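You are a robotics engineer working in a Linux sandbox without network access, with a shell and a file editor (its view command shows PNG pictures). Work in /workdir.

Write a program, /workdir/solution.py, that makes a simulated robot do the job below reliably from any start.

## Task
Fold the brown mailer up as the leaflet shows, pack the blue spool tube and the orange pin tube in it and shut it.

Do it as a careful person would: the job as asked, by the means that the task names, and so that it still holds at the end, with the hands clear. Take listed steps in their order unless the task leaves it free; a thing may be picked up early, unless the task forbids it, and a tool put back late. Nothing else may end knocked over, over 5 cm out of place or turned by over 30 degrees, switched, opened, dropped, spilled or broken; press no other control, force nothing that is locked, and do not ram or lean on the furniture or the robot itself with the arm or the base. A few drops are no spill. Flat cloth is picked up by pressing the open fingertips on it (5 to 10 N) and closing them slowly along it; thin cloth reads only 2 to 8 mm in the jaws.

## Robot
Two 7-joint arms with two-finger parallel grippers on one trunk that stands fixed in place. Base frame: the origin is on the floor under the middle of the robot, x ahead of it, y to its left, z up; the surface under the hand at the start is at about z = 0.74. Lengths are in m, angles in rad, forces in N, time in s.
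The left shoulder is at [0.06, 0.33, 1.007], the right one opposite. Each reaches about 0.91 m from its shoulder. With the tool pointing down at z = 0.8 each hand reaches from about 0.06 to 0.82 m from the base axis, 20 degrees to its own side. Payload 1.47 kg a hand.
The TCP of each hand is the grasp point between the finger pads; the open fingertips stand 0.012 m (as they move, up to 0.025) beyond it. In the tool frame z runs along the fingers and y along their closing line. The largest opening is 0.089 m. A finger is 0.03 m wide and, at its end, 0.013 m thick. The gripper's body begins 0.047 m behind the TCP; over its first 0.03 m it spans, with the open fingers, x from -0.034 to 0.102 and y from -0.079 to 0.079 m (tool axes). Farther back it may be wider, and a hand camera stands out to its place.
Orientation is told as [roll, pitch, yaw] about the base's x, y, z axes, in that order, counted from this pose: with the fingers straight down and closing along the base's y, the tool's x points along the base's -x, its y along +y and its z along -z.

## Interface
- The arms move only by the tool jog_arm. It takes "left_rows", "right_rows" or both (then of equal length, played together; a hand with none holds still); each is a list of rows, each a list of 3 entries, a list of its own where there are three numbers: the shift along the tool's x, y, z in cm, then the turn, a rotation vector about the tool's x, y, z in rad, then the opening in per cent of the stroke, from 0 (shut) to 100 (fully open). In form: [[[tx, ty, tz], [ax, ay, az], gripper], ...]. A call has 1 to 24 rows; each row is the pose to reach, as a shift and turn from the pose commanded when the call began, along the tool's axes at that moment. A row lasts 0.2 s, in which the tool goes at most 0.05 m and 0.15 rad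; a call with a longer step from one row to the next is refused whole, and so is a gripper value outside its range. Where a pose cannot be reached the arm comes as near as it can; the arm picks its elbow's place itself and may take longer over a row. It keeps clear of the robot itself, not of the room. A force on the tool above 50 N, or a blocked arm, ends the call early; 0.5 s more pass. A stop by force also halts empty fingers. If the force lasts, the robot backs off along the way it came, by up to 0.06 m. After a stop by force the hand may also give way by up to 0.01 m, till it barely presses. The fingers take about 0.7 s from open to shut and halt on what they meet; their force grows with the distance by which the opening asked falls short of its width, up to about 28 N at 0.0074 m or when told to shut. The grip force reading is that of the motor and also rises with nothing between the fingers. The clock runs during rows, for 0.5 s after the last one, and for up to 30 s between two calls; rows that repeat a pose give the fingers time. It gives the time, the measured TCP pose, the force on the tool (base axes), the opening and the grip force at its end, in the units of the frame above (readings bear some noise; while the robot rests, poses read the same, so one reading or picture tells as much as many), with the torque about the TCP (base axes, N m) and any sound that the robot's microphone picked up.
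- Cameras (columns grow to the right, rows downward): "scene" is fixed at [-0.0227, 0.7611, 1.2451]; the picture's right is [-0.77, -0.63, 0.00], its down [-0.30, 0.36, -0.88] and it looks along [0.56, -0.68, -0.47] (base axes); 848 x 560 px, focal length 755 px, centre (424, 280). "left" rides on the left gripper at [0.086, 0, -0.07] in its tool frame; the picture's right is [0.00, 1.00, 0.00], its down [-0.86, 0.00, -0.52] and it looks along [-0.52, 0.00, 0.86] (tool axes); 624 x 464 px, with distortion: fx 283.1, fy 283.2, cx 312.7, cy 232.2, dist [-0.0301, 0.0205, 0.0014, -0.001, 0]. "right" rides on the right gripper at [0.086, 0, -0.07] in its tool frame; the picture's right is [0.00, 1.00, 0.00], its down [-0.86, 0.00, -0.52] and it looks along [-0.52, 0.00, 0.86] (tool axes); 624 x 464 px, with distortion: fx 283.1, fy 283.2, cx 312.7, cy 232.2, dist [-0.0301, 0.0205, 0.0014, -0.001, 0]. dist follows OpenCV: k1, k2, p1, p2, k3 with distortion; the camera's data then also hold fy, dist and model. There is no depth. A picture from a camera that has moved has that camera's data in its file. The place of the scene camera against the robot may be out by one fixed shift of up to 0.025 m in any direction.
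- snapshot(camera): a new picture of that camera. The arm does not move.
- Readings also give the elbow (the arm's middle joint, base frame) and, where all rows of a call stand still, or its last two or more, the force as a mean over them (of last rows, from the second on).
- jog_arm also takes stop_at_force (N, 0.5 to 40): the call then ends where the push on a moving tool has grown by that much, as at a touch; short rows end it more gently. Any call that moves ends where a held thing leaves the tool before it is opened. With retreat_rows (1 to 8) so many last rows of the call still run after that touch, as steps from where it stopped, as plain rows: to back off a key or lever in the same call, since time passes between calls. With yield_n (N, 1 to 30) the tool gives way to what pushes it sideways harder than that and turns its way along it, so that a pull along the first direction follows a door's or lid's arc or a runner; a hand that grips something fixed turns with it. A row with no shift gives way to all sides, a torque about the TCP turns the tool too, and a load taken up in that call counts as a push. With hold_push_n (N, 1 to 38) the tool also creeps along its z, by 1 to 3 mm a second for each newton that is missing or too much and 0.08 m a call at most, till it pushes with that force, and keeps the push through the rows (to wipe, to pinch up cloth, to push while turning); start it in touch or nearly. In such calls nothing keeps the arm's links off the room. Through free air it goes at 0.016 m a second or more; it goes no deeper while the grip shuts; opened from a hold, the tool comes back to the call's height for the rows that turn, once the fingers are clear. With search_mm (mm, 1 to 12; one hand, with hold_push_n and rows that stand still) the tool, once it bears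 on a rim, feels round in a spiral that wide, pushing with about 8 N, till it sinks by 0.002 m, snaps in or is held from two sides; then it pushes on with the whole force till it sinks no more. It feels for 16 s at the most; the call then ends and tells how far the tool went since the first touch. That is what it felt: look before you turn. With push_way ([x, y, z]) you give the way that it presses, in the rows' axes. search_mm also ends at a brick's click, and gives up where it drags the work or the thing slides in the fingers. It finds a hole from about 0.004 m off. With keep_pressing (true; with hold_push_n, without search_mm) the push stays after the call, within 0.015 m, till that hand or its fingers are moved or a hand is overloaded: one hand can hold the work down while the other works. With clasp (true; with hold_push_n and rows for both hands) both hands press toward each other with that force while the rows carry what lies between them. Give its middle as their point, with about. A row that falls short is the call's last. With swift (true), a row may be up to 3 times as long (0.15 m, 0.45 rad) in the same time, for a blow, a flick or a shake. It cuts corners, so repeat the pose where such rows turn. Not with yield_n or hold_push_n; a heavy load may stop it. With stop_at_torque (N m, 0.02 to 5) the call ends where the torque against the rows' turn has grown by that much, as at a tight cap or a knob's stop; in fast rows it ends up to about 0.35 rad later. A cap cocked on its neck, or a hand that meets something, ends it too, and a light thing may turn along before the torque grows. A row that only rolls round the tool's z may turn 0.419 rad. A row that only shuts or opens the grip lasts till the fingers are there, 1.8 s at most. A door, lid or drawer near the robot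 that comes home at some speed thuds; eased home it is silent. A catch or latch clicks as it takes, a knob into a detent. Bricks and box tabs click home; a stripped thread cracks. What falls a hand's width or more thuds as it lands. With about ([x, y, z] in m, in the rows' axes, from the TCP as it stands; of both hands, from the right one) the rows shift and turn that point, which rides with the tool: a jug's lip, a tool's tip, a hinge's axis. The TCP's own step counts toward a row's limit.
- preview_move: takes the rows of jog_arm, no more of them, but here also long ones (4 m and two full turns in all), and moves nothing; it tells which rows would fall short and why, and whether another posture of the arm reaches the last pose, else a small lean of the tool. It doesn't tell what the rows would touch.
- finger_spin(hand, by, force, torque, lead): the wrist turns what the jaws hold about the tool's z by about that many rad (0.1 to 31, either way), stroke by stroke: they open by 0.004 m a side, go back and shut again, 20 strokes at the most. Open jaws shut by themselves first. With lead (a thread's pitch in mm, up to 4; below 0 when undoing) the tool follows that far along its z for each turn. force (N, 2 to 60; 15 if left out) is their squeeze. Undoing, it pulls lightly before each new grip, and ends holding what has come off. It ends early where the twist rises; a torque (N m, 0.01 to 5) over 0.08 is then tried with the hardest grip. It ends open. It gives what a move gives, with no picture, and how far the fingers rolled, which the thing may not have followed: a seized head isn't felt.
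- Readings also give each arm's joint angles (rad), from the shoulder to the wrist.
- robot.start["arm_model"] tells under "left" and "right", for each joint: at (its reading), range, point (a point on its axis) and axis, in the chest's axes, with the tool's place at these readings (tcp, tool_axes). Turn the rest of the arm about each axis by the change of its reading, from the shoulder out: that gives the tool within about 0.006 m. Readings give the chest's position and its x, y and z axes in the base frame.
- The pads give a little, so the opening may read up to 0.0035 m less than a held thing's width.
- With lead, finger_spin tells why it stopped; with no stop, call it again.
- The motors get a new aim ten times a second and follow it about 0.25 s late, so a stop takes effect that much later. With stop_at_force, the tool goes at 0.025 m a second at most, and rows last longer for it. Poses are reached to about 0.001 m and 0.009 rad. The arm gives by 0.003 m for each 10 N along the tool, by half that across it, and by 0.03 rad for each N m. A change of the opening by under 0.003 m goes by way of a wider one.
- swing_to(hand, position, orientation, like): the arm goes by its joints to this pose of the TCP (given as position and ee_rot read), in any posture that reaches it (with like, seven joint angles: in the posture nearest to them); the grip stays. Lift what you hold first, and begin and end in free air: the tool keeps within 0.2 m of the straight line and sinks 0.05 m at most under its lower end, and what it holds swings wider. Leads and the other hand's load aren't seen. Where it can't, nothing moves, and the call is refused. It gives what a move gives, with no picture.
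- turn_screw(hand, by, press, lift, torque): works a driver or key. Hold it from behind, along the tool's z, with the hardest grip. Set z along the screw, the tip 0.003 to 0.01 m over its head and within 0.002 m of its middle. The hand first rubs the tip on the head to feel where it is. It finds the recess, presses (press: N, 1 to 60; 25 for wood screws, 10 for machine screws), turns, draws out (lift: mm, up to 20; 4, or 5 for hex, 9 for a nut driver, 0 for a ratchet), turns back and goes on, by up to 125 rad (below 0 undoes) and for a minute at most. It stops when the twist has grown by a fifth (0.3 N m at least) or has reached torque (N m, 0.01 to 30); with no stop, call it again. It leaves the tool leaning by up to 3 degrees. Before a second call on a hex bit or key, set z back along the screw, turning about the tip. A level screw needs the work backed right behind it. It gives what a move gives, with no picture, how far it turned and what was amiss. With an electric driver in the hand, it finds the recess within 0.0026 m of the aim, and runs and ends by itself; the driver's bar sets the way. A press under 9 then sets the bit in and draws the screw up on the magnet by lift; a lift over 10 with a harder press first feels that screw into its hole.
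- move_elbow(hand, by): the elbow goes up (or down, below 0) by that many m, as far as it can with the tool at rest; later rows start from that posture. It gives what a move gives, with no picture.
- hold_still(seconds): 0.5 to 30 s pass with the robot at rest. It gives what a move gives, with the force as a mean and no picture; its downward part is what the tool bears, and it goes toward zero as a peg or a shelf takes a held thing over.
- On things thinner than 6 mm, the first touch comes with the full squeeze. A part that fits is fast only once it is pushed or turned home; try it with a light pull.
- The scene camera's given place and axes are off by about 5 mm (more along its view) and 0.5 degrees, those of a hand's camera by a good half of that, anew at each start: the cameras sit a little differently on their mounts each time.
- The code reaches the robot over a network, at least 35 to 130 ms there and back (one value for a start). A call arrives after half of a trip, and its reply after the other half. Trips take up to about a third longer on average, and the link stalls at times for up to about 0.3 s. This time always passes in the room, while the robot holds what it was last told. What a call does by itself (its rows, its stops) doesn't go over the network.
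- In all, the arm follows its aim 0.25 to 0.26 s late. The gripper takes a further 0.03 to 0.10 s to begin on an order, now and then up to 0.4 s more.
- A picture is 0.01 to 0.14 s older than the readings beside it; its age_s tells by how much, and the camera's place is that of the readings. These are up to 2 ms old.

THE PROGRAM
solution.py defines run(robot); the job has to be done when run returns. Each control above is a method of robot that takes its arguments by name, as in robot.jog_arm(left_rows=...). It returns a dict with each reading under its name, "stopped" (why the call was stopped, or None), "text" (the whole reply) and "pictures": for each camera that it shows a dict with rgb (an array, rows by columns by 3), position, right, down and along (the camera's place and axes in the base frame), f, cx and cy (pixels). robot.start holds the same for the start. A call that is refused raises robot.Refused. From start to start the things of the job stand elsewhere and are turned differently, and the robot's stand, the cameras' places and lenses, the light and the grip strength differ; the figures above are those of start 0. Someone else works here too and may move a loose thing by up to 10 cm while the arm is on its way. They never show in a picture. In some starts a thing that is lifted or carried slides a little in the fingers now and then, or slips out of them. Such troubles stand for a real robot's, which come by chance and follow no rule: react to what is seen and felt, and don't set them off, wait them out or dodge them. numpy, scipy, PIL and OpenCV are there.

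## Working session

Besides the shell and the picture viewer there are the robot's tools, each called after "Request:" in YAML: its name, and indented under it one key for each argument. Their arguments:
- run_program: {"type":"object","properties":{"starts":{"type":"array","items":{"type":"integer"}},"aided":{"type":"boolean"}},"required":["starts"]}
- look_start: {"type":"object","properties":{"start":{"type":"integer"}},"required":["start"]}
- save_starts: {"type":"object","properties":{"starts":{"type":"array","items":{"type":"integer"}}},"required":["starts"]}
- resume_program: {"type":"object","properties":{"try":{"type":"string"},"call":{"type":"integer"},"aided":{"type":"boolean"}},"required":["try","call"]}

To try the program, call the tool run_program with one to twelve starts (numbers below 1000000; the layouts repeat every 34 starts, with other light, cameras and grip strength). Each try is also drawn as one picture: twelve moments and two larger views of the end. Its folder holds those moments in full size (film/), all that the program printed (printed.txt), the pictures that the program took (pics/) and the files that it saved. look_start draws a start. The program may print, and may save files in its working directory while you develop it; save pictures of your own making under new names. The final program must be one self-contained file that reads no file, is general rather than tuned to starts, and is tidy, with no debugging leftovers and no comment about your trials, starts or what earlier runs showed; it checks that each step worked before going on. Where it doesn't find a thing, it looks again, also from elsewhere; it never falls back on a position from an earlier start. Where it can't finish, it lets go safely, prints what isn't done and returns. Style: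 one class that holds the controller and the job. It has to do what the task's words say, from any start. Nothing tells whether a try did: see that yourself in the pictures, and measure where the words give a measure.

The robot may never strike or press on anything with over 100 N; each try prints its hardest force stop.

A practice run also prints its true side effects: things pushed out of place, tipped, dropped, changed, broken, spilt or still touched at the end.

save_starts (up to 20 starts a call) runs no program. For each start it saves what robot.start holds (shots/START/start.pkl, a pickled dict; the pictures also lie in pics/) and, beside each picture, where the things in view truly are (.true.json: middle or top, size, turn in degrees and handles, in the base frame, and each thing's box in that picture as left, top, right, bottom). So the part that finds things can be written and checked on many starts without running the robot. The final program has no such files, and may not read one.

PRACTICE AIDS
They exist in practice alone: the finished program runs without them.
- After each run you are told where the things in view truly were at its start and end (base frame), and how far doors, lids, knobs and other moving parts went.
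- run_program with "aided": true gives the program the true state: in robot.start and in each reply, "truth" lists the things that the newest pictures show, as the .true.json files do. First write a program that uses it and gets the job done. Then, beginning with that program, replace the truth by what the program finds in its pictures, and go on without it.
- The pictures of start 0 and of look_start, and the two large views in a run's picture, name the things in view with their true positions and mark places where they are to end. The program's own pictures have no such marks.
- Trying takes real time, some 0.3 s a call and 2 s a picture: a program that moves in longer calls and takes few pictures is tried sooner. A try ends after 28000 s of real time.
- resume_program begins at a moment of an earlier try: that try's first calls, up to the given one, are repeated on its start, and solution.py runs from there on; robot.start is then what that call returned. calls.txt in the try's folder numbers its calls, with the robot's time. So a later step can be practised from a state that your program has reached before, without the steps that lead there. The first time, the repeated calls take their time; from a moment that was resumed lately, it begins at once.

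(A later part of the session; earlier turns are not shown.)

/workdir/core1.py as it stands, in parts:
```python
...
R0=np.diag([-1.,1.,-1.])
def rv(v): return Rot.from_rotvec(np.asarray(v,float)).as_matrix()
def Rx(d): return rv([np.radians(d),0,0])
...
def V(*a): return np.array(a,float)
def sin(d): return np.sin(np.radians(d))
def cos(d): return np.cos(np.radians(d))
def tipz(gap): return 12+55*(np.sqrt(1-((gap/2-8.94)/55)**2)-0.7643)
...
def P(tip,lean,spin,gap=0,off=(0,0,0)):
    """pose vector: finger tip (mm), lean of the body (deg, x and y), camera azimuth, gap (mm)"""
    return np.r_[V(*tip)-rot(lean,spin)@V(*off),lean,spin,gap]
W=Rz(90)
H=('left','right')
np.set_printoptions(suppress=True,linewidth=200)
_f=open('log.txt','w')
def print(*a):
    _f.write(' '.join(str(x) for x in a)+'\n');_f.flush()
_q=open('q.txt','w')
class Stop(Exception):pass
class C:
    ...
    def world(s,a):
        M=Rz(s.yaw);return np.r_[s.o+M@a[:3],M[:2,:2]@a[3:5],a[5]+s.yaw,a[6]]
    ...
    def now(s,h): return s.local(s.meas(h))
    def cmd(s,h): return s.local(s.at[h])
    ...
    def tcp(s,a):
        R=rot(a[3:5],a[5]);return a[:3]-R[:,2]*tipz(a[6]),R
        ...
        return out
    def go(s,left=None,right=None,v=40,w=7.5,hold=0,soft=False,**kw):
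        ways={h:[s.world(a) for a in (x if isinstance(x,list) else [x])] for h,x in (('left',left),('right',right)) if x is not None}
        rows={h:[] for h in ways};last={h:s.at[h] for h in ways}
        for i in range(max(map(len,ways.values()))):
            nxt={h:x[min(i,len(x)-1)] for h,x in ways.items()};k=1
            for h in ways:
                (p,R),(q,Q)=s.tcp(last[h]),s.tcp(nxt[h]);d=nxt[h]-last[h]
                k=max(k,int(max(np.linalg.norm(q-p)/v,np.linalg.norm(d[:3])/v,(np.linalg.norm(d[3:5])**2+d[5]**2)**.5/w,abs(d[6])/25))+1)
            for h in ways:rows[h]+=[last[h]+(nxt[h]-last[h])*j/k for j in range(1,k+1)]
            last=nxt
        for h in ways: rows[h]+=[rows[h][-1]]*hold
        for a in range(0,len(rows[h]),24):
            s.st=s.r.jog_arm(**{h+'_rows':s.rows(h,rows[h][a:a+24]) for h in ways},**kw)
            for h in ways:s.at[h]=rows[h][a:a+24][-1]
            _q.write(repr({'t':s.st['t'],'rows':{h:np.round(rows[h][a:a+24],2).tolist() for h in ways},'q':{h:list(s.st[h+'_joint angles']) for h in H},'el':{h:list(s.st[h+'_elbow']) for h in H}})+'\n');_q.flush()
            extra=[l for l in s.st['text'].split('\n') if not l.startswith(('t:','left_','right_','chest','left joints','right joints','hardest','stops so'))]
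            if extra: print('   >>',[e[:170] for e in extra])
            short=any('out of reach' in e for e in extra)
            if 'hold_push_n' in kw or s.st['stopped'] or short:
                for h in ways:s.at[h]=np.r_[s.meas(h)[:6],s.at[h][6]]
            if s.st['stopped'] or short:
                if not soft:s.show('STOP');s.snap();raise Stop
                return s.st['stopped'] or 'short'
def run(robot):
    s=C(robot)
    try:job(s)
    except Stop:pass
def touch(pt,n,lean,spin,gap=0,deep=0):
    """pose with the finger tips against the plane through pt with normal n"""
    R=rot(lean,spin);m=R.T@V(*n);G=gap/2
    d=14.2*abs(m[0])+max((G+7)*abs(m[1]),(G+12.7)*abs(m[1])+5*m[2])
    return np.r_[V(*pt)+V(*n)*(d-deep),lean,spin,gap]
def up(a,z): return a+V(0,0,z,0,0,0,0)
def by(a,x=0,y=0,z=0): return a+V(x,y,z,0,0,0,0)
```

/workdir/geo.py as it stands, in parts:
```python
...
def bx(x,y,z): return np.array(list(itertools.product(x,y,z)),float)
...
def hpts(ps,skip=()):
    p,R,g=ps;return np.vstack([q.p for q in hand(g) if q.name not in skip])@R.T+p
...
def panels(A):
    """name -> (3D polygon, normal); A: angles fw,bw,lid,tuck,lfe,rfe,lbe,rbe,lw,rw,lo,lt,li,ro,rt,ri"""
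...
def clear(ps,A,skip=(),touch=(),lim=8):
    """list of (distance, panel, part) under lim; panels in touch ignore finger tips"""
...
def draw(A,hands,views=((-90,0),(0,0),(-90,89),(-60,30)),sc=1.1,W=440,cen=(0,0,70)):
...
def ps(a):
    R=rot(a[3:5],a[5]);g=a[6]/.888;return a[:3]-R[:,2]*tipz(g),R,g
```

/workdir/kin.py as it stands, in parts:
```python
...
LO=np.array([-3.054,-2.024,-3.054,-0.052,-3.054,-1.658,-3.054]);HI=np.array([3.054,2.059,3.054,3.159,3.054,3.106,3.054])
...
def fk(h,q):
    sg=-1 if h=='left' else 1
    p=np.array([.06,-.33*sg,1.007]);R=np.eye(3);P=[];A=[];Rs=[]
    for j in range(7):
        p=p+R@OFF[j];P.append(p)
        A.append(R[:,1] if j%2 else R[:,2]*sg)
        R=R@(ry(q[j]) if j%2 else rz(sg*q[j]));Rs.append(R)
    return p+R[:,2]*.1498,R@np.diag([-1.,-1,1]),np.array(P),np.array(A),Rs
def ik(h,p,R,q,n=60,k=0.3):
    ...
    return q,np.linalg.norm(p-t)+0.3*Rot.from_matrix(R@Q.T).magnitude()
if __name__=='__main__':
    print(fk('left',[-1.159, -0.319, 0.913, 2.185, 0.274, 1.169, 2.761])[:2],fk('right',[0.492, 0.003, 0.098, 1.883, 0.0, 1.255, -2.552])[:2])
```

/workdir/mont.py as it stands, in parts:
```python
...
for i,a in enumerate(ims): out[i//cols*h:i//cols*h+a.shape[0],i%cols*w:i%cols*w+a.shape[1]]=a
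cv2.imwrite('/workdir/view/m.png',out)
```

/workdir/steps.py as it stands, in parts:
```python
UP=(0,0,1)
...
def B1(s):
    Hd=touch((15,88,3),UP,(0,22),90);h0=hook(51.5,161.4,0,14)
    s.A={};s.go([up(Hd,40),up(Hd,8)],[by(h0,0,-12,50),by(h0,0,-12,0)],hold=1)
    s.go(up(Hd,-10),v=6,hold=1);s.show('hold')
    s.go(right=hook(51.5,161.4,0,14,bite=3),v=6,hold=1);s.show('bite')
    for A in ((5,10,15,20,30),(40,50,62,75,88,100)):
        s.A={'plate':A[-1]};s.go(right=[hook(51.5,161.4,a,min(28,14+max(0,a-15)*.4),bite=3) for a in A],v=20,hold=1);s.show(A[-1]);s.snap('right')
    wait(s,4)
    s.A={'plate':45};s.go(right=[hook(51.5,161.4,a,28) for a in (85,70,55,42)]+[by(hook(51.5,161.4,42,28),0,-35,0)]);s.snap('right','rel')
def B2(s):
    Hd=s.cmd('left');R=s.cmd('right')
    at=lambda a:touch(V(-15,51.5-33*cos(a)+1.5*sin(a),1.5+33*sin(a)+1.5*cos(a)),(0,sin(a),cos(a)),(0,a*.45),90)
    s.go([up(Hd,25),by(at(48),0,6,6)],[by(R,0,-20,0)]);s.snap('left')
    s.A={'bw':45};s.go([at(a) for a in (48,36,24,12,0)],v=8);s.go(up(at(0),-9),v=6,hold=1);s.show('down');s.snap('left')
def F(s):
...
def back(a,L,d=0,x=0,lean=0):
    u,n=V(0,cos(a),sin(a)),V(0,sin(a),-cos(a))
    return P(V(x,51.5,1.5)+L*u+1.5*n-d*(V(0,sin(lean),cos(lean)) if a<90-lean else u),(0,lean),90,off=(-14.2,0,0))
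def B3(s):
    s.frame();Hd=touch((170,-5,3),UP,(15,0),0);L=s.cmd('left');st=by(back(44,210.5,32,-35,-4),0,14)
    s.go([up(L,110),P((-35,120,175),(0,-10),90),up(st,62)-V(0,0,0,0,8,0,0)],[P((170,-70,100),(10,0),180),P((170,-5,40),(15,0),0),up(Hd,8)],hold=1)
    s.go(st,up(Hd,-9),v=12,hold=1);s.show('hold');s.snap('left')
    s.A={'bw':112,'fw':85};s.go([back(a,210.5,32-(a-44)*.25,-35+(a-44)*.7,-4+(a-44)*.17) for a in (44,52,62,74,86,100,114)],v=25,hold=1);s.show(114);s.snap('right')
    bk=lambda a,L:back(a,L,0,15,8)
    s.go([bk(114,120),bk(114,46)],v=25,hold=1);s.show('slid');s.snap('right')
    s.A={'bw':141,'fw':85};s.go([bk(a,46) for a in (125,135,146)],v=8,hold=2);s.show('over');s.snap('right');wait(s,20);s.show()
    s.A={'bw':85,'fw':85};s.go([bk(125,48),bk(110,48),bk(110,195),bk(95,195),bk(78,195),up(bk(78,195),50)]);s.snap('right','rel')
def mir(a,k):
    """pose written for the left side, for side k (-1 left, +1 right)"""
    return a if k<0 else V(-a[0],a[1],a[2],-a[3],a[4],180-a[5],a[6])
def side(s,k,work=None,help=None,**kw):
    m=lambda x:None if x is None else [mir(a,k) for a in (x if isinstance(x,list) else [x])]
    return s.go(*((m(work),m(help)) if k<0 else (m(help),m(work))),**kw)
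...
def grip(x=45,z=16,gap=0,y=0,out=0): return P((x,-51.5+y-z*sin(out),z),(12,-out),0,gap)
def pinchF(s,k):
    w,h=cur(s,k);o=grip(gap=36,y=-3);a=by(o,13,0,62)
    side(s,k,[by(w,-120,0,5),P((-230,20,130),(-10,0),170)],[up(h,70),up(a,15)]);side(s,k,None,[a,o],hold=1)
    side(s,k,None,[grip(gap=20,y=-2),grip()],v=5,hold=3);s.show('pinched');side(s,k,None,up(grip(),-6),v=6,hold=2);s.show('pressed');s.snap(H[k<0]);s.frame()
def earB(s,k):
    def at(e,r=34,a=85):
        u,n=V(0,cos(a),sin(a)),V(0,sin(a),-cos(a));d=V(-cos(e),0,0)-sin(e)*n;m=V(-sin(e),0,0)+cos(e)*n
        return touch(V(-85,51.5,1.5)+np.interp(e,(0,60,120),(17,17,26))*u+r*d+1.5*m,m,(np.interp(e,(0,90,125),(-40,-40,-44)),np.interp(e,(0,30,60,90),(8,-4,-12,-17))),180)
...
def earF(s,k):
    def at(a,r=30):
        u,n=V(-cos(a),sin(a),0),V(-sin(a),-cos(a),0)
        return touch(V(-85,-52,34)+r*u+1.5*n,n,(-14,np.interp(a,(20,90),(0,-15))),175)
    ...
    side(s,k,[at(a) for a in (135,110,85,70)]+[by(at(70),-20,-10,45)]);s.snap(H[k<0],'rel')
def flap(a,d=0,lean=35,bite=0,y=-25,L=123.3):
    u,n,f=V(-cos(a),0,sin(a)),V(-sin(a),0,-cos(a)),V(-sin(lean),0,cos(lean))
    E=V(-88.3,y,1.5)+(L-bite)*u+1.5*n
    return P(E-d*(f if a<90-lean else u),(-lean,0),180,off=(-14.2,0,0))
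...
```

```bash
cd /workdir && cat > t2.py <<'E'
import kin,numpy as np,geo,sys
from scipy.spatial.transform import Rotation as Rot
from scipy.optimize import least_squares
D=[eval(l) for l in open('runs/031_start25/q.txt')]
Q=[np.array([2.056, -0.321, -1.096, 2.63, -1.175, 0.719, -1.269])]+[np.array(d['q']['right']) for d in D]
np.set_printoptions(suppress=True,precision=3,linewidth=200)
for a,b in zip(Q,Q[1:]):
    m=(a+b)/2;t,R,P,A,_=kin.fk('right',m)
    J=np.vstack([np.cross(A,t-P).T,A.T]);n=np.linalg.svd(J)[2][-1];n*=np.sign(n[0])
    print(b-a,'null',n,'comp',round(n@(b-a),3),'el',P[3])
E
python3 t2.py
```

```text
[-0.099 -0.093  0.012  0.032  0.039 -0.01   0.138] null [ 0.573 -0.367 -0.513 -0.043 -0.326  0.36   0.192] comp -0.02 el [ 0.137 -0.385  1.289]
[-0.077 -0.085 -0.012  0.015  0.07   0.007  0.117] null [ 0.519 -0.404 -0.456 -0.052 -0.384  0.389  0.239] comp 0.003 el [ 0.14  -0.415  1.281]
[-0.067 -0.077 -0.023  0.011  0.071  0.015  0.112] null [ 0.462 -0.433 -0.402 -0.06  -0.438  0.399  0.288] comp 0.018 el [ 0.141 -0.442  1.271]
[-0.08  -0.052 -0.005  0.005  0.1    0.013  0.101] null [ 0.417 -0.444 -0.364 -0.066 -0.482  0.386  0.332] comp -0.019 el [ 0.136 -0.465  1.261]
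[-0.051 -0.049 -0.028 -0.016  0.099  0.038  0.105] null [ 0.38  -0.45  -0.334 -0.068 -0.519  0.36   0.371] comp 0.014 el [ 0.129 -0.482  1.253]
[-0.043 -0.007 -0.026 -0.028  0.126  0.04   0.101] null [ 0.348 -0.459 -0.307 -0.066 -0.548  0.325  0.405] comp -0.017 el [ 0.123 -0.493  1.248]
[-0.032  0.131 -0.007  0.002  0.127 -0.115  0.396] null [ 0.338 -0.431 -0.325 -0.06  -0.579  0.26   0.433] comp 0.003 el [ 0.117 -0.481  1.257]
[-0.005  0.127 -0.012 -0.007  0.175 -0.093  0.363] null [ 0.347 -0.37  -0.374 -0.048 -0.607  0.173  0.449] comp -0.003 el [ 0.113 -0.449  1.275]
[ 0.005  0.117 -0.013 -0.005  0.202 -0.076  0.347] null [ 0.364 -0.316 -0.421 -0.029 -0.614  0.089  0.452] comp -0.003 el [ 0.112 -0.416  1.287]
[ 0.044  0.124 -0.034 -0.024  0.243 -0.035  0.327] null [ 0.408 -0.275 -0.476 -0.005 -0.588  0.013  0.431] comp -0.002 el [ 0.113 -0.382  1.295]
[ 0.15   0.197 -0.126 -0.049  0.413  0.026  0.19 ] null [ 0.572 -0.205 -0.613  0.02  -0.405 -0.058  0.297] comp 0.009 el [ 0.112 -0.334  1.3  ]
[-0.115  0.204  0.113 -0.06   0.334  0.094  0.269] null [ 0.554  0.289 -0.543 -0.047  0.433  0.173 -0.309] comp 0.014 el [ 0.102 -0.275  1.297]
```

```bash
cd /workdir
python3 - <<'E'
t=open('core1.py').read()
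k=open('kin.py').read();k=k[k.index('LO='):k.index("if __name__")]
t=t.replace("class Stop(Exception)",k+"class Stop(Exception)")
t=t.replace("def run(robot):","""    def posture(s,h,a):
        p,R=s.tcp(a);p=W.T@p/1000+V(0,0,.74);R=W.T@R;k=1 if h=='left' else -1
        d=W@(p-V(.06,.33*k,0));c=np.degrees(np.arctan2(d[1],d[0]))
        return (p,R)+ik(h,p,R,[k*np.radians(c-90),0,0,2,0,1.,k*np.radians(a[5]-c)],k=.3)
    def swing(s,h,a):
        a=s.world(a);a[6]=s.at[h][6];p,R,q,e=s.posture(h,a);t=s.st['t']
        s.st=s.r.swing_to(hand=h,position=p.tolist(),orientation=Rot.from_matrix(R@R0).as_euler('xyz').tolist(),like=q.tolist());s.at[h]=a
        print('  swing',h,round(s.st['t']-t,1),np.round(q,2),np.round(s.st[h+'_joint angles'],2),np.round(s.meas(h)-a,1),[l for l in s.st['text'].split('\\n') if not l.startswith(('t:','left','right','chest'))])
def run(robot):""")
open('core1.py','w').write(t)
t=open('steps.py').read()
a=t.index('def B3');b=t.index('def mir')
t=t[:a]+'''def B3(s):
    s.frame();Hd=touch((170,-5,3),UP,(15,0),0);L=s.cmd('left');st=by(back(46,210.5,52,-35,-4),0,14)
    s.go([up(L,110),P((-35,120,185),(0,-10),90),up(st,78)-V(0,0,0,0,8,0,0)],up(s.cmd('right'),40))
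    s.swing('right',P((170,-15,110),(15,0),0));s.go(st,up(Hd,8),hold=1)
    s.go(None,up(Hd,-7),v=6,hold=1);s.show('hold');s.snap('left')
    s.A={'bw':112,'fw':85};s.go([back(a,210.5,56,-35+(a-44)*.7,-4+max(0,a-62)*.23) for a in (46,52,62,74,80,90,100,114)],v=25,hold=1);s.show(114);s.snap('right')
    bk=lambda a,L:back(a,L,0,15,8)
    s.go([bk(117,120),bk(120,70)],v=15,hold=1);s.show('slid');s.snap('right')
    s.A={'bw':141,'fw':85};s.go([bk(a,70) for a in (128,136,144)],v=8,hold=2);s.show('over');s.snap('right');wait(s,20);s.show()
    s.A={'bw':85,'fw':85};s.go([bk(125,70),bk(112,80),bk(108,150),bk(92,150),by(bk(92,150),0,30,10),by(bk(92,150),0,30,85)]);s.snap('right','rel')
'''+t[b:]
t=t.replace("touch((15,88,3),UP,(0,22),90)","touch((15,88,3),UP,(0,22),90)").replace("s.go(up(at(0),-9),v=6","s.go(up(at(0),-7),v=6")
open('steps.py','w').write(t)
E
cat > dry.py <<'E'
import sys,numpy as np,geo,cv2,builtins
src=open('core1.py').read().replace("_f=open('log.txt','w')","import sys;_f=sys.stdout").replace("open('q.txt','w')","None")+open('steps.py').read()
exec(src)
def out(*a):
    t=' '.join(map(str,a)).replace('l[]','').replace('r[]','').replace('(','').replace(')','')
    if len(t.strip())>3:print(' '.join(t.split()))
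YS=(412,480)
def unpose(p,R,gap):
    R=W@R;p=W@(p-V(0,0,.74))*1000+R[:,2]*tipz(gap)
    u=-R[:,2];n=np.hypot(u[0],u[1]);lean=u[:2]/max(n,1e-9)*np.degrees(np.arctan2(n,u[2]));x=rv(np.radians([lean[1],-lean[0],0]))@R[:,0]
    return np.r_[p,lean,np.degrees(np.arctan2(x[1],x[0])),gap]
def segd(a,b,c,d):
    u=np.linspace(0,1,8)[:,None];return np.linalg.norm((a+(b-a)*u)[:,None]-(c+(d-c)*u)[None],axis=2).min()
class D(C):
    def __init__(s,L,R,A={}):
        s.o=V(0,0,0);s.yaw=0;s.at={'left':L,'right':R};s.A=dict(A);s.n=0;s.ims=[];s.T={};s.st={'text':'','t':0};s.pic=();s.tag=''
        s.q={(h,Y):s.posture(h,by(s.at[h],X0,Y))[2] for h in H for Y in YS}
    def frame(s):pass
    def snap(s,*a,**k):pass
    def show(s,tag='',*a):s.tag=tag;s.verbose and print(f'-- {s.n} {tag}')
    verbose=False
    def meas(s,h,near=None):return s.at[h]
    def F(s,h):return V(0,0,0)
    def check(s,h,Y,w):
        q=s.q[h,Y];Pj=fk(h,q)[2];m=np.minimum(q-LO,HI-q);j=m.argmin()
        if m[j]<.2:w[h[0],Y,'q%d'%(j+1)]=min(w.get((h[0],Y,'q%d'%(j+1)),9),round(m[j],2))
        y=Pj[3:,1].min()
        if h=='right' and y<-.38:w['r',Y,'wall']=min(w.get(('r',Y,'wall'),9),round(y,2))
        y=Pj[3,1]*(1 if h=='left' else -1)
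        if y<.17:w[h[0],Y,'in']=min(w.get((h[0],Y,'in'),9),round(y,2))
        A,B=fk('left',s.q['left',Y])[2],fk('right',s.q['right',Y])[2]
        d=min(segd(A[i],A[k],B[j],B[l]) for i,k in((3,4),(5,6)) for j,l in((3,4),(5,6)))
        if d<.13:w['arms',Y,'']=min(w.get(('arms',Y,''),9),round(d,2))
    def arm(s,h,a,Y,w):
        p,R=s.tcp(a);p=W.T@(p+V(X0,Y,0))/1000+V(0,0,.74);R=W.T@R
        q,e=ik(h,p,R,s.q[h,Y],k=0,n=8)
        if e>.002:w[h[0],Y,'REACH']=max(w.get((h[0],Y,'REACH'),0),round(e*1000))
        if e>.02:q=s.posture(h,by(a,X0,Y))[2]
        s.q[h,Y]=q;s.check(h,Y,w)
    def box(s,h,a,lim=5):
        A=dict(s.A);p=geo.ps(a)
        if 'plate' in A:A['bw']=A['plate'];M=Rx(-A['plate']);c=V(0,51.5,1.5);p=(M.T@(p[0]-c)+c,M.T@p[1],p[2])
        return [x for x in geo.clear(p,A,touch=list(geo.panels(A)),lim=lim) if not(x[1]=='table' and ('plate' in A or x[0]>0 or a[1]<-95)) and not(x[2]=='finger' and x[0]>0)][:3]
    def report(s,hh,bx,w):
        s.n+=1;fn=[f for f in (sys._getframe(i).f_code.co_name for i in (2,3)) if f not in('side','<module>')][0]
        t=' '.join([f'hh {hh[0]:.0f} {hh[1]}' if hh[0]<20 else '']+[h[0]+str(b) for h,b in bx.items() if b]+[f'{k[0]}{k[1]}{k[2]}={v}' for k,v in w.items()]).replace("'",'').replace('np.float64','')
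        if t.strip():out(s.n,fn,t)
        if s.n in s.pic:s.ims.append(geo.draw(s.A,[geo.ps(s.at[h]) for h in H],W=380,sc=.85));cv2.imwrite('view/m.png',np.vstack(s.ims))
    def swing(s,h,a):
        a=a.copy();a[6]=s.at[h][6];w={};hh=(99,'');bx=[];o=H[h=='left']
        for Y in YS:
            q0=s.q[h,Y];p,R,q1,e=s.posture(h,by(a,X0,Y))
            if e>.002:w[h[0],Y,'REACH']=round(e*1000)
            for u in np.arange(1,11)/10:
                s.q[h,Y]=q0+(q1-q0)*u;s.check(h,Y,w);b=by(unpose(*fk(h,s.q[h,Y])[:2],a[6]),-X0,-Y)
                hh=min(hh,geo.hh(geo.ps(b),geo.ps(s.at[o])));bx+=s.box(h,b,15)
                if geo.hpts(geo.ps(b))[:,2].min()<10:bx.append((b[2].round(),'LOW',''))
        s.at[h]=a;s.report(hh,{h:sorted(bx)[:2]},w)
    def go(s,left=None,right=None,free=False,**kw):
        ways={h:(x if isinstance(x,list) else [x]) for h,x in (('left',left),('right',right)) if x is not None};hh=(99,'');w={};bx={h:[] for h in ways}
        for i in range(max(map(len,ways.values()))):
            old=dict(s.at)
            for h,x in ways.items():s.at[h]=x[min(i,len(x)-1)]
            n=int(max(max(np.linalg.norm((s.at[h]-old[h])[:3])/25,np.linalg.norm((s.at[h]-old[h])[3:6])/10) for h in H))+1
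            for u in np.arange(1,n+1)/n:
                a={h:old[h]+(s.at[h]-old[h])*u for h in H}
                if np.linalg.norm((a['left']-a['right'])[:3])<330:hh=min(hh,geo.hh(geo.ps(a['left']),geo.ps(a['right'])))
                for h in ways:
                    for Y in YS:s.arm(h,a[h],Y,w)
                    if free:bx[h]+=s.box(h,a[h])
        s.report(hh,{h:sorted(set(bx.get(h,[])+s.box(h,s.at[h])))[:3] for h in H if h in ways},w)
X0=-40
def wait(s,t):pass
exec(sys.argv[1])
E
sed -i 's/def go(s,left=None,right=None,v=40,w=7.5,hold=0,soft=False,\*\*kw)/def go(s,left=None,right=None,v=40,w=7.5,hold=0,soft=False,free=False,**kw)/' core1.py
time python3 dry.py "s=D(P((-120,0,28),(0,0),90),P((120,0,28),(0,0),90));B1(s);B2(s);F(s);B3(s);pinchF(s,-1);s.A['fw']=90;earB(s,-1);earF(s,-1);S1(s,-1)"
```

```text
1 go hh 15 cam
3 go r[-3.3, fw, finger]
4 go r[-1.7, fw, finger]
5 go hh 6 motor arms480=0.12 arms412=0.13
6 go arms480=0.13
11 go r[-5.1, fw, finger]
13 go hh 13 body
14 go hh 14 motor
20 go l[-2.0, lid, finger, 3.1, tuck, motor]
25 go r[-2.3, fw, finger]
26 go r[-1.7, fw, finger]
31 go l[-1.4, lw, knuckle]
36 go l[-5.9, lfe, finger, -2.2, fw, finger]
real	0m15.317s
user	0m14.628s
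sys	0m0.751s
```

```bash
cd /workdir && python3 - <<'E'
t=open('steps.py').read()
a=t.index('def flap')
t=t[:a]+'''def swing(s,k,a,help=False): s.swing(H[(k>0)!=help],mir(a,k))
def flap(a,d=0,lean=35,bite=0,y=-25,L=123.3,tilt=0):
    u,n,f=V(-cos(a),0,sin(a)),V(-sin(a),0,-cos(a)),V(-sin(lean),0,cos(lean))
    E=V(-88.3,y,1.5)+(L-bite)*u+1.5*n
    return P(E-d*(f if a<90-lean else u),(-lean,tilt),180,off=(-14.2,0,0))
def S1(s,k):
    s.frame();st=up(flap(0,15,bite=2),33);hi=by(grip(),0,12,46);n='l' if k<0 else 'r'
    side(s,k,[by(st,-10,0,70),by(st,-25)],[grip(),hi],hold=1);s.show('lifted');s.snap(H[k<0])
    side(s,k,st,v=8,hold=1);s.show('bite');s.A[n+'o']=40
    side(s,k,[flap(25,15,bite=5),flap(35,15,bite=5),flap(40,17,bite=5)],[by(grip(),0,3,23),grip(),up(grip(),-6)],v=8,hold=4);s.show(40);s.snap(H[k<0]);s.A[n+'o']=90
    side(s,k,[flap(a,20,bite=3) for a in (50,60,75,85,96)],v=20,hold=8);s.show(90);s.snap(H[k<0]);s.A[n+'o']=45
    side(s,k,[flap(a,20) for a in (70,50,42)]+[by(flap(42,20),-25,0,0),P((-250,-20,150),(-10,0),180)]);s.snap(H[k<0],'rel')
def roll(a,f,gap=45,d=16,y=-8,lean=8):
    """inner finger behind the inner wall's end; outer wall at a, top folded by f"""
    dr=lambda t:V(-cos(t),0,sin(t));n=V(-sin(a+f),0,-cos(a+f))
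    E=V(-88.3,y,1.5)+59*dr(a)+6.7*dr(a+f/2)+57.6*dr(a+f)+1.5*n
    p=touch(E-d*dr(a+f),n,(-lean,0),-90) if a+f>=90 else P(E+V(-15,0,-d),(-lean,0),-90)
    return by(p,-gap/2*cos(lean),0,-gap/2*sin(lean))+V(0,0,0,0,0,0,gap)
def jaw(z,gap,lean=0,y=-5,x=-89.5): return P((x+gap/2*cos(lean),y,z+gap/2*sin(lean)),(-lean,0),-90,gap)
def gp(a,g): return np.r_[a[:6],g]
def S2(s,k):
    s.frame();st=by(roll(46,0,d=22),-20);n='l' if k<0 else 'r'
    swing(s,k,gp(up(st,80),0));side(s,k,[up(st,60),st]);s.A[n+'o']=90
    side(s,k,[roll(46,0,d=22),roll(60,0,d=20),roll(75,0,d=18),roll(90,0)],v=20,hold=3);s.show('up');s.snap(H[k<0]);s.A[n+'t']=45
    side(s,k,[roll(91,f) for f in (15,30,45)],v=12,hold=3);s.show(45);s.snap(H[k<0]);s.A[n+'t']=90
    side(s,k,[roll(91,f,lean=8+(f-45)*.25) for f in (60,75,90)],v=12,hold=3);s.show(90);s.snap(H[k<0]);s.A[n+'i']=45
    side(s,k,[jaw(36,46,12),jaw(28,40)],v=8,hold=3);s.show(135);s.snap(H[k<0]);s.A[n+'i']=90
    side(s,k,[jaw(20,28),jaw(18,18)],v=4,hold=3);s.show(165);s.snap(H[k<0])
    side(s,k,[jaw(18,10),gp(jaw(18,10),0)],v=4,hold=4);s.show(180);s.snap(H[k<0])
    side(s,k,[gp(jaw(18,10),24),gp(jaw(76,10),24)]);s.snap(H[k<0],'rel')
    a=P((-84,-5,62),(0,0),-90)
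    side(s,k,[up(a,14),up(a,8)],hold=2)
    for z in (-3,-8):
        side(s,k,up(a,z),v=3,hold=2);s.show(z);s.snap(H[k<0])
    side(s,k,up(a,40),hold=1);s.snap(H[k<0],'done')
def swap(s):
    """right hand lets go of the front wall, left takes it"""
    s.go(P((-150,-20,150),(-10,0),-90),[grip(gap=30),by(grip(gap=30),13,0,70),P((200,-20,130),(10,0),0)]);s.snap('right','free');s.frame()
    swing(s,1,up(grip(),110),True)
    pinchF(s,1)
'''
t=t.replace("side(s,k,[by(w,-120,0,5),P((-230,20,130),(-10,0),170)],[up(h,70),up(a,15)]);","side(s,k,[by(w,-120,0,5),P((-230,20,130),(-10,0),170)] if k<0 else None,[up(h,70),up(a,15)] if k<0 else up(a,15));")
open('steps.py','w').write(t)
t=open('dry.py').read()
t=t.replace("for i in (2,3)) if f not in('side','<module>')][0]","for i in (2,3,4)) if f not in('side','go','swing')][0]").replace("fn=[f for f in (sys._getframe(i).f_code.co_name for i in (2,3,4)) if f not in('side','go','swing')][0]","fn=next(f for f in (sys._getframe(i).f_code.co_name for i in (2,3,4)) if f not in('side','go','swing'))").replace("sys._getframe(i)","sys._getframe(i+1)")
open('dry.py','w').write(t)
E
time python3 dry.py "s=D(P((-230,20,130),(-10,0),170),up(grip(),-6),{'fw':90,'bw':85});earB(s,-1);earF(s,-1);S1(s,-1);S2(s,-1);swap(s);earB(s,1);earF(s,1);S1(s,1);S2(s,1)"
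```

```text
5 earB l[-1.4, lw, knuckle]
10 earF l[-5.9, lfe, finger, -2.2, fw, finger]
14 S1 l[-1.1, li, finger]
15 S1 l[-1.9, li, finger]
17 S2 l412REACH=24 l412q7=0.0 l480REACH=37 l480q7=-0.0
18 S2 l412REACH=25 l412q7=0.0 l480REACH=55 l480q7=0.0
19 S2 l412REACH=29 l412q7=0.0 l480REACH=40 l480q7=0.0
20 S2 l412q7=0.19 l480q7=0.14
21 S2 l412q7=0.0 l480q7=0.0 l412REACH=45 l480REACH=35
22 S2 hh 18 motor l[-1.4, lbe, finger] l412q7=0.07 l480q7=0.05
23 S2 hh 18 knuckle l[-2.2, lbe, finger]
24 S2 hh 18 knuckle l[-3.9, lfe, finger, -3.0, lo, finger, -2.2, li, finger]
25 S2 hh 18 knuckle
26 S2 hh 18 knuckle
27 S2 hh 18 knuckle
28 S2 hh 18 knuckle
29 S2 hh 18 knuckle
30 swap l480q7=0.04 l412q7=0.15
40 earB r[-1.4, rw, knuckle]
45 earF r[-5.9, rfe, finger, -2.2, fw, finger]
49 S1 r[-1.1, ri, finger]
50 S1 r[-1.9, ri, finger]
52 S2 r412q7=0.11 r480q7=0.06
53 S2 r412q7=0.04 r480q7=0.0
54 S2 r412q7=0.09 r480q7=0.05
56 S2 r480q7=0.07 r412q7=0.07
57 S2 hh 18 motor r[-1.4, rbe, finger]
58 S2 hh 18 knuckle r[-2.2, rbe, finger]
59 S2 hh 18 knuckle r[-3.9, rfe, finger, -3.0, ro, finger, -2.2, ri, finger]
60 S2 hh 18 knuckle
61 S2 hh 18 knuckle
62 S2 hh 18 knuckle
63 S2 hh 18 knuckle
64 S2 hh 18 knuckle
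real	0m27.350s
user	0m26.460s
sys	0m0.986s
```

```bash
cd /workdir && python3 - <<'E'
t=open('steps.py').read()
a=t.index('def roll');b=t.index('def swap')
t=t[:a]+'''def roll(a,f,d=16,y=-4):
    """inner finger behind the inner wall's end; outer wall at a, top folded by f"""
    dr=lambda t:V(-cos(t),0,sin(t));n=V(-sin(a+f),0,-cos(a+f));sp=np.interp(a+f,(46,90,180),(-52,-62,-82));gap=np.interp(f,(30,90),(30,62))
    E=V(-88.3,y,1.5)+59*dr(a)+6.7*dr(a+f/2)+57.6*dr(a+f)+1.5*n
    p=touch(E-d*dr(a+f),n,(0,0),sp) if a+f>=90 else touch(E-V(0,0,d),(-1,0,0),(0,0),sp)
    return gp(by(p,gap/2*sin(sp),-gap/2*cos(sp)),gap)
def jaw(z,gap,y=-8,x=-89.5): return P((x+gap/2,y,z),(0,0),-90,gap)
def gp(a,g): return np.r_[a[:6],g]
def S2(s,k):
    s.frame();st=by(roll(46,0,d=24),-18);n='l' if k<0 else 'r'
    swing(s,k,gp(up(st,80),0));side(s,k,[up(st,60),st]);s.A[n+'o']=90
    side(s,k,[roll(46,0,d=24),roll(60,0,d=21),roll(75,0,d=18),roll(90,0)],v=20,hold=3);s.show('up');s.snap(H[k<0]);s.A[n+'t']=45
    side(s,k,[roll(91,f) for f in (15,30,45)],v=12,hold=3);s.show(45);s.snap(H[k<0]);s.A[n+'t']=90
    side(s,k,[roll(91,f) for f in (60,75,90)],v=12,hold=3);s.show(90);s.snap(H[k<0]);s.A[n+'i']=45
    side(s,k,[jaw(44,50,x=-93),jaw(28,40)],v=8,hold=3);s.show(135);s.snap(H[k<0]);s.A[n+'i']=90
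    side(s,k,[jaw(20,28),jaw(18,18)],v=4,hold=3);s.show(165);s.snap(H[k<0])
    side(s,k,[jaw(18,10),gp(jaw(18,10),0)],v=4,hold=4);s.show(180);s.snap(H[k<0])
    side(s,k,[gp(jaw(18,10),24),gp(jaw(76,10),24)]);s.snap(H[k<0],'rel')
    a=P((-84,-8,62),(0,0),-90)
    side(s,k,[up(a,14),up(a,8)],hold=2)
    for z in (-3,-8):
        side(s,k,up(a,z),v=3,hold=2);s.show(z);s.snap(H[k<0])
    side(s,k,up(a,40),hold=1);s.snap(H[k<0],'done')
def swap(s):
    """right hand lets go of the front wall, left takes it"""
    s.go(P((-100,-30,150),(0,0),-70),[grip(gap=30),by(grip(gap=30),13,0,70),P((200,-20,130),(10,0),0)]);s.snap('right','free');s.frame()
    swing(s,1,by(grip(),30,-30,130),True)
    pinchF(s,1)
'''
t=t.replace("[by(flap(42,20),-25,0,0),P((-250,-20,150),(-10,0),180)]","[by(flap(42,20),-25,0,0),P((-230,-20,150),(0,0),180)]")
open('steps.py','w').write(t)
E
time python3 dry.py "s=D(P((-230,20,130),(-10,0),170),up(grip(),-6),{'fw':90,'bw':85,'lbe':80,'lfe':85});S1(s,-1);S2(s,-1);swap(s);earB(s,1);earF(s,1);S1(s,1);S2(s,1)"
```

```text
3 S1 l[-1.1, li, finger]
4 S1 l[-1.9, li, finger]
8 S2 l[-0.8, li, finger]
10 S2 hh 18 finger
11 S2 hh 15 knuckle l[-0.6, lbe, finger]
12 S2 hh 15 knuckle l[-1.5, lbe, finger]
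13 S2 hh 15 knuckle l[-3.9, lfe, finger, -3.0, lo, finger, -2.2, li, finger]
14 S2 hh 15 knuckle
15 S2 hh 16 motor
16 S2 hh 15 knuckle
17 S2 hh 15 knuckle
18 S2 hh 17 knuckle
29 earB r[-1.4, rw, knuckle]
34 earF r[-5.9, rfe, finger, -2.2, fw, finger]
38 S1 r[-1.1, ri, finger]
39 S1 r[-1.9, ri, finger]
43 S2 r[-0.8, ri, finger]
45 S2 hh 18 finger
46 S2 hh 15 knuckle
47 S2 hh 15 knuckle
48 S2 hh 15 knuckle r[-3.9, rfe, finger, -3.0, ro, finger, -2.2, ri, finger]
49 S2 hh 15 knuckle
50 S2 hh 16 motor
51 S2 hh 15 knuckle
52 S2 hh 15 knuckle
53 S2 hh 17 knuckle
real	0m28.692s
user	0m27.270s
sys	0m0.823s
```

```bash
cd /workdir && cat > j.py <<'E'
def job(s):
    s.snap('left');s.frame();s.at['left']=s.world(up(s.now('left'),-7))
    B3(s);pinchF(s,-1);earB(s,-1);earF(s,-1);S1(s,-1);S2(s,-1);s.snap()
E
cat core1.py steps.py j.py > solution.py
```

```text
(no output)
```

Request:
resume_program:
  try: "030_start25"
  call: 38
  aided: true

```text
start 25: the program ran to its end; ended at 202 s after 74 calls; force stops 0; side effects: sample box front is still touched; picture: runs/032_start25/film.png
truly, at the start (base frame, m): brown mailer middle [0.514, -0.014, 0.741], turned -81.0 degrees; blue spool tube middle [0.513, 0.349, 0.753], turned -176.0 degrees; brown mailer inside top [0.518, -0.013, 0.743], turned -81.0 degrees; orange pin tube middle [0.488, -0.274, 0.753], turned 28.0 degrees; brown mailer left inner wall middle [0.485, 0.166, 0.741], turned to -0.0 degrees (shut 90.0, open 0.0); brown mailer left wall top middle [0.49, 0.135, 0.741], turned to -0.0 degrees (shut 90.0, open 0.0); brown mailer left back ear middle [0.576, 0.105, 0.741], turned to 0.0 degrees (shut 90.0, open 0.0); brown mailer left outer wall middle [0.495, 0.102, 0.741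], turned to -0.0 degrees (shut 90.0, open 0.0); brown mailer left lid wing middle [0.657, 0.109, 0.741], turned to 0.0 degrees (shut 90.0, open 0.0); brown mailer right front ear middle [0.453, -0.133, 0.741], turned to -0.0 degrees (shut 90.0, open 0.0); brown mailer right wall top middle [0.539, -0.163, 0.741], turned to -0.0 degrees (shut 90.0, open 0.0); brown mailer right outer wall middle [0.534, -0.131, 0.741], turned to -0.0 degrees (shut 90.0, open 0.0); brown mailer right inner wall middle [0.544, -0.195, 0.741], turned to -0.0 degrees (shut 90.0, open 0.0); brown mailer front wall middle [0.435, -0.027, 0.741], turned to 0.0 degrees (shut 90.0, open 0.0); brown mailer left front ear middle [0.419, 0.079, 0.741], turned to -0.0 degrees (shut 90.0, open 0.0); brown mailer back wall middle [0.595, -0.001, 0.741], turned to -0.0 degrees (shut 90.0, open 0.0)
truly, at the end (base frame, m): brown mailer middle [0.422, 0.036, 0.742], turned -88.0 degrees; blue spool tube middle [0.514, 0.345, 0.753], turned -176.0 degrees; brown mailer inside top [0.426, 0.036, 0.743], turned -88.0 degrees; orange pin tube middle [0.488, -0.274, 0.753], turned 28.0 degrees; brown mailer front wall middle [0.37, 0.033, 0.771], turned to 89.8 degrees (shut 90.0, open 0.0); brown mailer right front ear middle [0.375, -0.074, 0.77], turned to -0.4 degrees (shut 90.0, open 0.0); brown mailer left inner wall middle [0.418, 0.137, 0.809], turned to 67.4 degrees (shut 90.0, open 0.0); brown mailer left wall top middle [0.417, 0.161, 0.791], turned to 30.9 degrees (shut 90.0, open 0.0); brown mailer right outer wall middle [0.427, -0.082, 0.742], turned to 0.9 degrees (shut 90.0, open 0.0); brown mailer left lid wing middle [0.506, 0.137, 0.845], turned to 0.3 degrees (shut 90.0, open 0.0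); brown mailer left front ear middle [0.39, 0.12, 0.77], turned to 86.9 degrees (shut 90.0, open 0.0); brown mailer left back ear middle [0.459, 0.129, 0.775], turned to 71.8 degrees (shut 90.0, open 0.0); brown mailer left outer wall middle [0.418, 0.142, 0.765], turned to 51.0 degrees (shut 90.0, open 0.0); brown mailer right wall top middle [0.428, -0.115, 0.742], turned to -0.3 degrees (shut 90.0, open 0.0); brown mailer back wall middle [0.483, 0.038, 0.77], turned to 70.8 degrees (shut 90.0, open 0.0); brown mailer right back ear middle [0.487, -0.069, 0.768], turned to -0.2 degrees (shut 90.0, open 0.0)
truly, parts that move: brown mailer left inner wall turns from 90 (shut) to 0 (open) degrees: -0 at the start, -0 to 123.8 on the way, 67.4 at the end; brown mailer left wall top turns from 90 (shut) to 0 (open) degrees: -0 at the start, -0 to 67.9 on the way, 30.9 at the end; brown mailer left back ear turns from 90 (shut) to 0 (open) degrees: 0 at the start, -13.6 to 117.2 on the way, 71.8 at the end; brown mailer left outer wall turns from 90 (shut) to 0 (open) degrees: -0 at the start, -3.5 to 90.5 on the way, 51 at the end; brown mailer left lid wing turns from 90 (shut) to 0 (open) degrees: 0 at the start, 0 to 0.3 on the way, 0.3 at the end; brown mailer right front ear turns from 90 (shut) to 0 (open) degrees: -0 at the start, -0.4 to -0 on the way, -0.4 at the end; brown mailer right wall top turns from 90 (shut) to 0 (open) degrees: -0 at the start, -0.3 to 0.4 on the way, -0.3 at the end; brown mailer right outer wall turns from 90 (shut) to 0 (open) degrees: -0 at the start, -0 to 1 on the way, 0.9 at the end
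```

```bash
cd /workdir && cat $(ls -dt runs/* | head -1)/log.txt | cut -c1-300
```

```text
  SNAP  l (array([-35., 419.,   1.]), 2.0, 0) bw=46 fw=83
  swing right 4.1 [ 0.4  -0.15  0.    2.53  0.38  0.7   1.65] [ 0.4  -0.15 -0.01  2.53  0.38  0.7   1.65] [-0.2  0.4 -0.4  0.1 -0.1 -0.1  0. ] []
hold t 88.3 (16) l [-37.2 227.7  98.1] F[-0.2 -0.4 -0.7] | r [169.5  -3.9   6.2] F[ 1.8 -5.1 14.1]  
  SNAP  l (array([0., 0., 1.]), 0.0, 0) bw=46 fw=83
114 t 92.5 (27) l [ 11.8   2.2 140.5] F[0.3 0.8 0.1] | r [169.5  -3.7   6.2] F[ 2.2 -3.9 13.8]  
  SNAP  r (array([0., 0., 2.]), 0.0, 0) bw=111 fw=83 l=6
slid t 94.8 (37) l [12.1 29.4 59.2] F[ 0.2  1.4 -0.4] | r [169.5  -3.6   6.2] F[ 1.6 -3.9 14.8]  
  SNAP  r (array([0., 0., 2.]), 0.0, 0) bw=122 fw=83 l=3
over t 97.1 (45) l [12.4 10.  44. ] F[-0.1  3.8  5.5] | r [169.3  -3.4   6.3] F[ 1.1 -3.4 13.3]  
  SNAP  r (array([-1., -2.,  1.]), 1.0, 0) bw=141 fw=83 lbe=-7 l=8 rbe=-7
 t 117.8 (87) l [12.6  8.  42.3] F[-1.9  1.6  3.8] | r [169.1  -3.2   6.5] F[ 0.5 -4.  13.4]  
  SNAP rel r (array([-1., -3.,  2.]), 1.0, 0) bw=84 fw=83
pinched t 126.9 (110) l [-231.9   17.4  128.8] F[-0.2  0.5  0. ] | r [ 45.1 -51.7  15.5] F[-0.8 -0.1  0.6] gap2.9  
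pressed t 128.3 (115) l [-231.9   17.3  128.9] F[-0.8 -1.3 -0.2] | r [ 43.5 -50.6  14.6] F[ 0.8 -2.2  8.7] gap2.9  
  SNAP  r (array([-1.,  1.,  2.]), 0.0, 0) bw=82 fw=90
free t 130.8 (126) l [-121.    73.    14.6] F[ 0.8  1.1 -0.3] | r [ 44.3 -51.4  14.6] F[-0.4 -1.1  7.4] gap2.9  
30 t 132.5 (132) l [-126.1   48.3   16.7] F[-0.3  1.6 -0.2] | r [ 44.1 -51.9  14.5] F[ 0.6 -1.  10.4] gap3.2  
  SNAP  r (array([-1., -1.,  2.]), 1.0, 0) bw=97 fw=90 lbe=19
60 t 134.2 (139) l [-126.2   37.2   20.2] F[-8.9  8.6  3.5] | r [ 45.5 -53.9  15.1] F[ 6.7 -6.6 13.7] gap3.2  
  SNAP  r (array([-1., -4.,  4.]), 2.0, 1) bw=103 fw=91 lbe=24 low=-4 lwt=2
100 t 136.3 (148) l [-94.6  14.9  26.3] F[ 0.1 -0.7  0.2] | r [ 45.6 -51.8  14.4] F[ 1.5 -1.5  9.7] gap2.8  
  SNAP  r (array([ 2., -0.,  2.]), 0.0, 0) bw=88 fw=90 lbe=92
125 t 138.0 (154) l [-77.6  16.8  28.6] F[-2.  -0.   0.3] | r [ 45.5 -51.6  14.3] F[ 1.3 -1.6  9.5] gap3.1  
  SNAP  r (array([ 2., -0.,  2.]), 0.0, 0) bw=85 fw=90 lbe=117
  SNAP rel r (array([ 1., -0.,  2.]), 0.0, 0) bw=84 fw=90 lbe=69
free t 150.8 (187) l [-118.5  -84.6   32.8] F[ 0.6 -0.5  0.7] | r [ 44.6 -51.2  14.2] F[-0.8 -1.4  8. ] gap3.0  
40 t 152.6 (193) l [-122.8  -50.6   33. ] F[ 0.9 -1.3 -0.4] | r [ 44.5 -50.2  14.4] F[0.1 0.2 7.5] gap3.2  
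  SNAP  r (array([1., 2., 2.]), -1.0, 0) bw=83 fw=90 lbe=69 lfe=18
100 t 154.5 (199) l [-99.2 -22.7  32.5] F[-1.2  0.1  0.7] | r [ 44.7 -50.6  14.3] F[-0.6  0.2  8.4] gap3.2  
  SNAP  r (array([1., 1., 2.]), 0.0, 0) bw=83 fw=90 lbe=69 lfe=92
158 t 156.4 (207) l [-67.5 -25.1  32.7] F[-0.1  1.8  0. ] | r [ 45.  -51.   14.1] F[ 0.9 -1.3  8.9] gap3.2  
  SNAP  r (array([ 1., -0.,  2.]), 0.0, 0) bw=83 fw=90 lbe=69 lfe=165
  SNAP rel r (array([1., 1., 2.]), 0.0, 0) bw=83 fw=90 lbe=69 lfe=87
lifted t 160.3 (220) l [-239.6  -27.7   11.2] F[0.5 0.1 0.9] | r [ 45.2 -39.4  61.3] F[-0.7 -0.6 -0.1] gap2.8  
  SNAP  r (array([ 1.,  6., 26.]), 0.0, 27) bw=77 fw=63 lfe=87
bite t 162.1 (226) l [-214.6  -28.    11.5] F[-0.1  0.   0.1] | r [ 45.2 -39.5  61.3] F[-0.4 -0.6  0.3] gap2.8  
40 t 165.2 (235) l [-183.8  -27.4   53.3] F[-1.7 -1.1 -0.4] | r [ 45. -51.  14.] F[ 2.8 -2.3  9.6] gap3.2  
  SNAP  r (array([ 1., -0.,  2.]), 0.0, 0) bw=76 fw=90 lbe=69 lfe=87 liw=8 low=31 lwt=9
90 t 168.9 (250) l [-93.1 -28.6  92.3] F[-1.1 -0.2 -1.1] | r [ 44.6 -50.8  13.9] F[ 1.2 -1.5  6.9] gap2.7  
  SNAP  r (array([1., 1., 2.]), 0.0, 0) bw=72 fw=90 lbe=90 lfe=90 liw=6 low=90 lwt=7
  SNAP rel r (array([0., 1., 2.]), 0.0, 0) bw=72 fw=90 lfe=87
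  swing left 5.7 [ 0.21 -0.34  0.    2.56  0.    0.92 -2.24] [ 0.26 -0.34 -0.05  2.56 -0.02  0.92 -2.22] [ 0.2  0.5 -0.2 -0.1 -0.1  0.1  0. ] []
up t 181.3 (292) l [-120.4  -10.7  109.2] F[-0.1 -0.6 -0.8] gap30.0 | r [ 44.  -51.5  13.9] F[-0.4  0.3  7.8] gap2.7  
  SNAP  r (array([0., 0., 2.]), 0.0, 0) bw=71 fw=90 lbe=88 lfe=89 liw=3 low=87 lwt=4
45 t 183.8 (301) l [-79.2 -10.2 102.3] F[-1.3 -0.4  1. ] gap38.0 | r [ 44.  -51.6  13.9] F[-0.7  0.7  7.9] gap2.7  
  SNAP  r (array([0., 0., 2.]), 0.0, 0) bw=71 fw=90 lbe=92 lfe=90 liw=14 low=90 lwt=32
90 t 186.3 (310) l [-71.5  -8.1  66.4] F[-0.  -0.2  1.6] gap62.5 | r [ 44.1 -51.7  13.8] F[-0.1 -1.2  7.7] gap2.7  
  SNAP  r (array([0., 0., 1.]), 0.0, 0) bw=71 fw=90 lbe=92 lfe=89 liw=23 low=88 lwt=68
135 t 188.8 (320) l [-69.6  -7.9  29.2] F[-0.4  0.4  3.9] gap40.9 | r [ 44.1 -51.8  13.6] F[ 0.5 -0.1  9. ] gap2.7  
  SNAP  r (array([0., 0., 1.]), 0.0, 0) bw=71 fw=90 lbe=95 lfe=90 liw=79 low=90 lwt=58
165 t 191.1 (329) l [-78.7  -7.6  22.9] F[-0.9 -4.9 11.4] gap22.7 | r [ 44.3 -51.7  13.5] F[-0.1 -1.   7.7] gap2.7  
  SNAP  r (array([0., 0., 1.]), 0.0, 0) bw=71 fw=90 lbe=89 lfe=89 liw=111 low=89 lwt=50
180 t 193.1 (337) l [-84.5  -7.8  19.2] F[-1.6 -0.3  6.8] gap10.0 | r [ 44.2 -51.7  13.4] F[ 0.6 -0.7  7.1] gap2.7  
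  SNAP  r (array([0., 0., 1.]), 0.0, 0) bw=72 fw=90 lbe=90 lfe=90 liw=124 low=90 lwt=54
  SNAP rel r (array([-1.,  0.,  2.]), 0.0, 0) bw=72 fw=90 lbe=76 lfe=87 liw=71 low=59 lwt=35
-3 t 198.9 (354) l [-80.9  -7.3  65.9] F[ 1.5 -6.2 14.5] | r [ 43.3 -51.1  12.8] F[-2.6  0.5  5. ] gap2.7  
  SNAP  r (array([-1.,  0.,  1.]), 0.0, 0) bw=71 fw=90 lbe=78 lfe=87 liw=83 low=53 lwt=33
-8 t 200.4 (359) l [-78.8  -7.4  65. ] F[ 2.4 -7.2 21.4] | r [ 43.3 -51.   12.8] F[-1.4  1.1  5.4] gap2.7  
  SNAP  r (array([-1.,  0.,  1.]), 0.0, 0) bw=70 fw=90 lbe=83 lfe=87 liw=86 low=55 lwt=30
  SNAP done r (array([-1.,  0.,  1.]), 0.0, 0) bw=71 fw=90 lbe=72 lfe=87 liw=67 low=51 lwt=31
  SNAP  s (array([-1.,  0.,  2.]), 0.0, 0) bw=71 fw=90 lbe=72 lfe=87 liw=67 low=51 lwt=31
```

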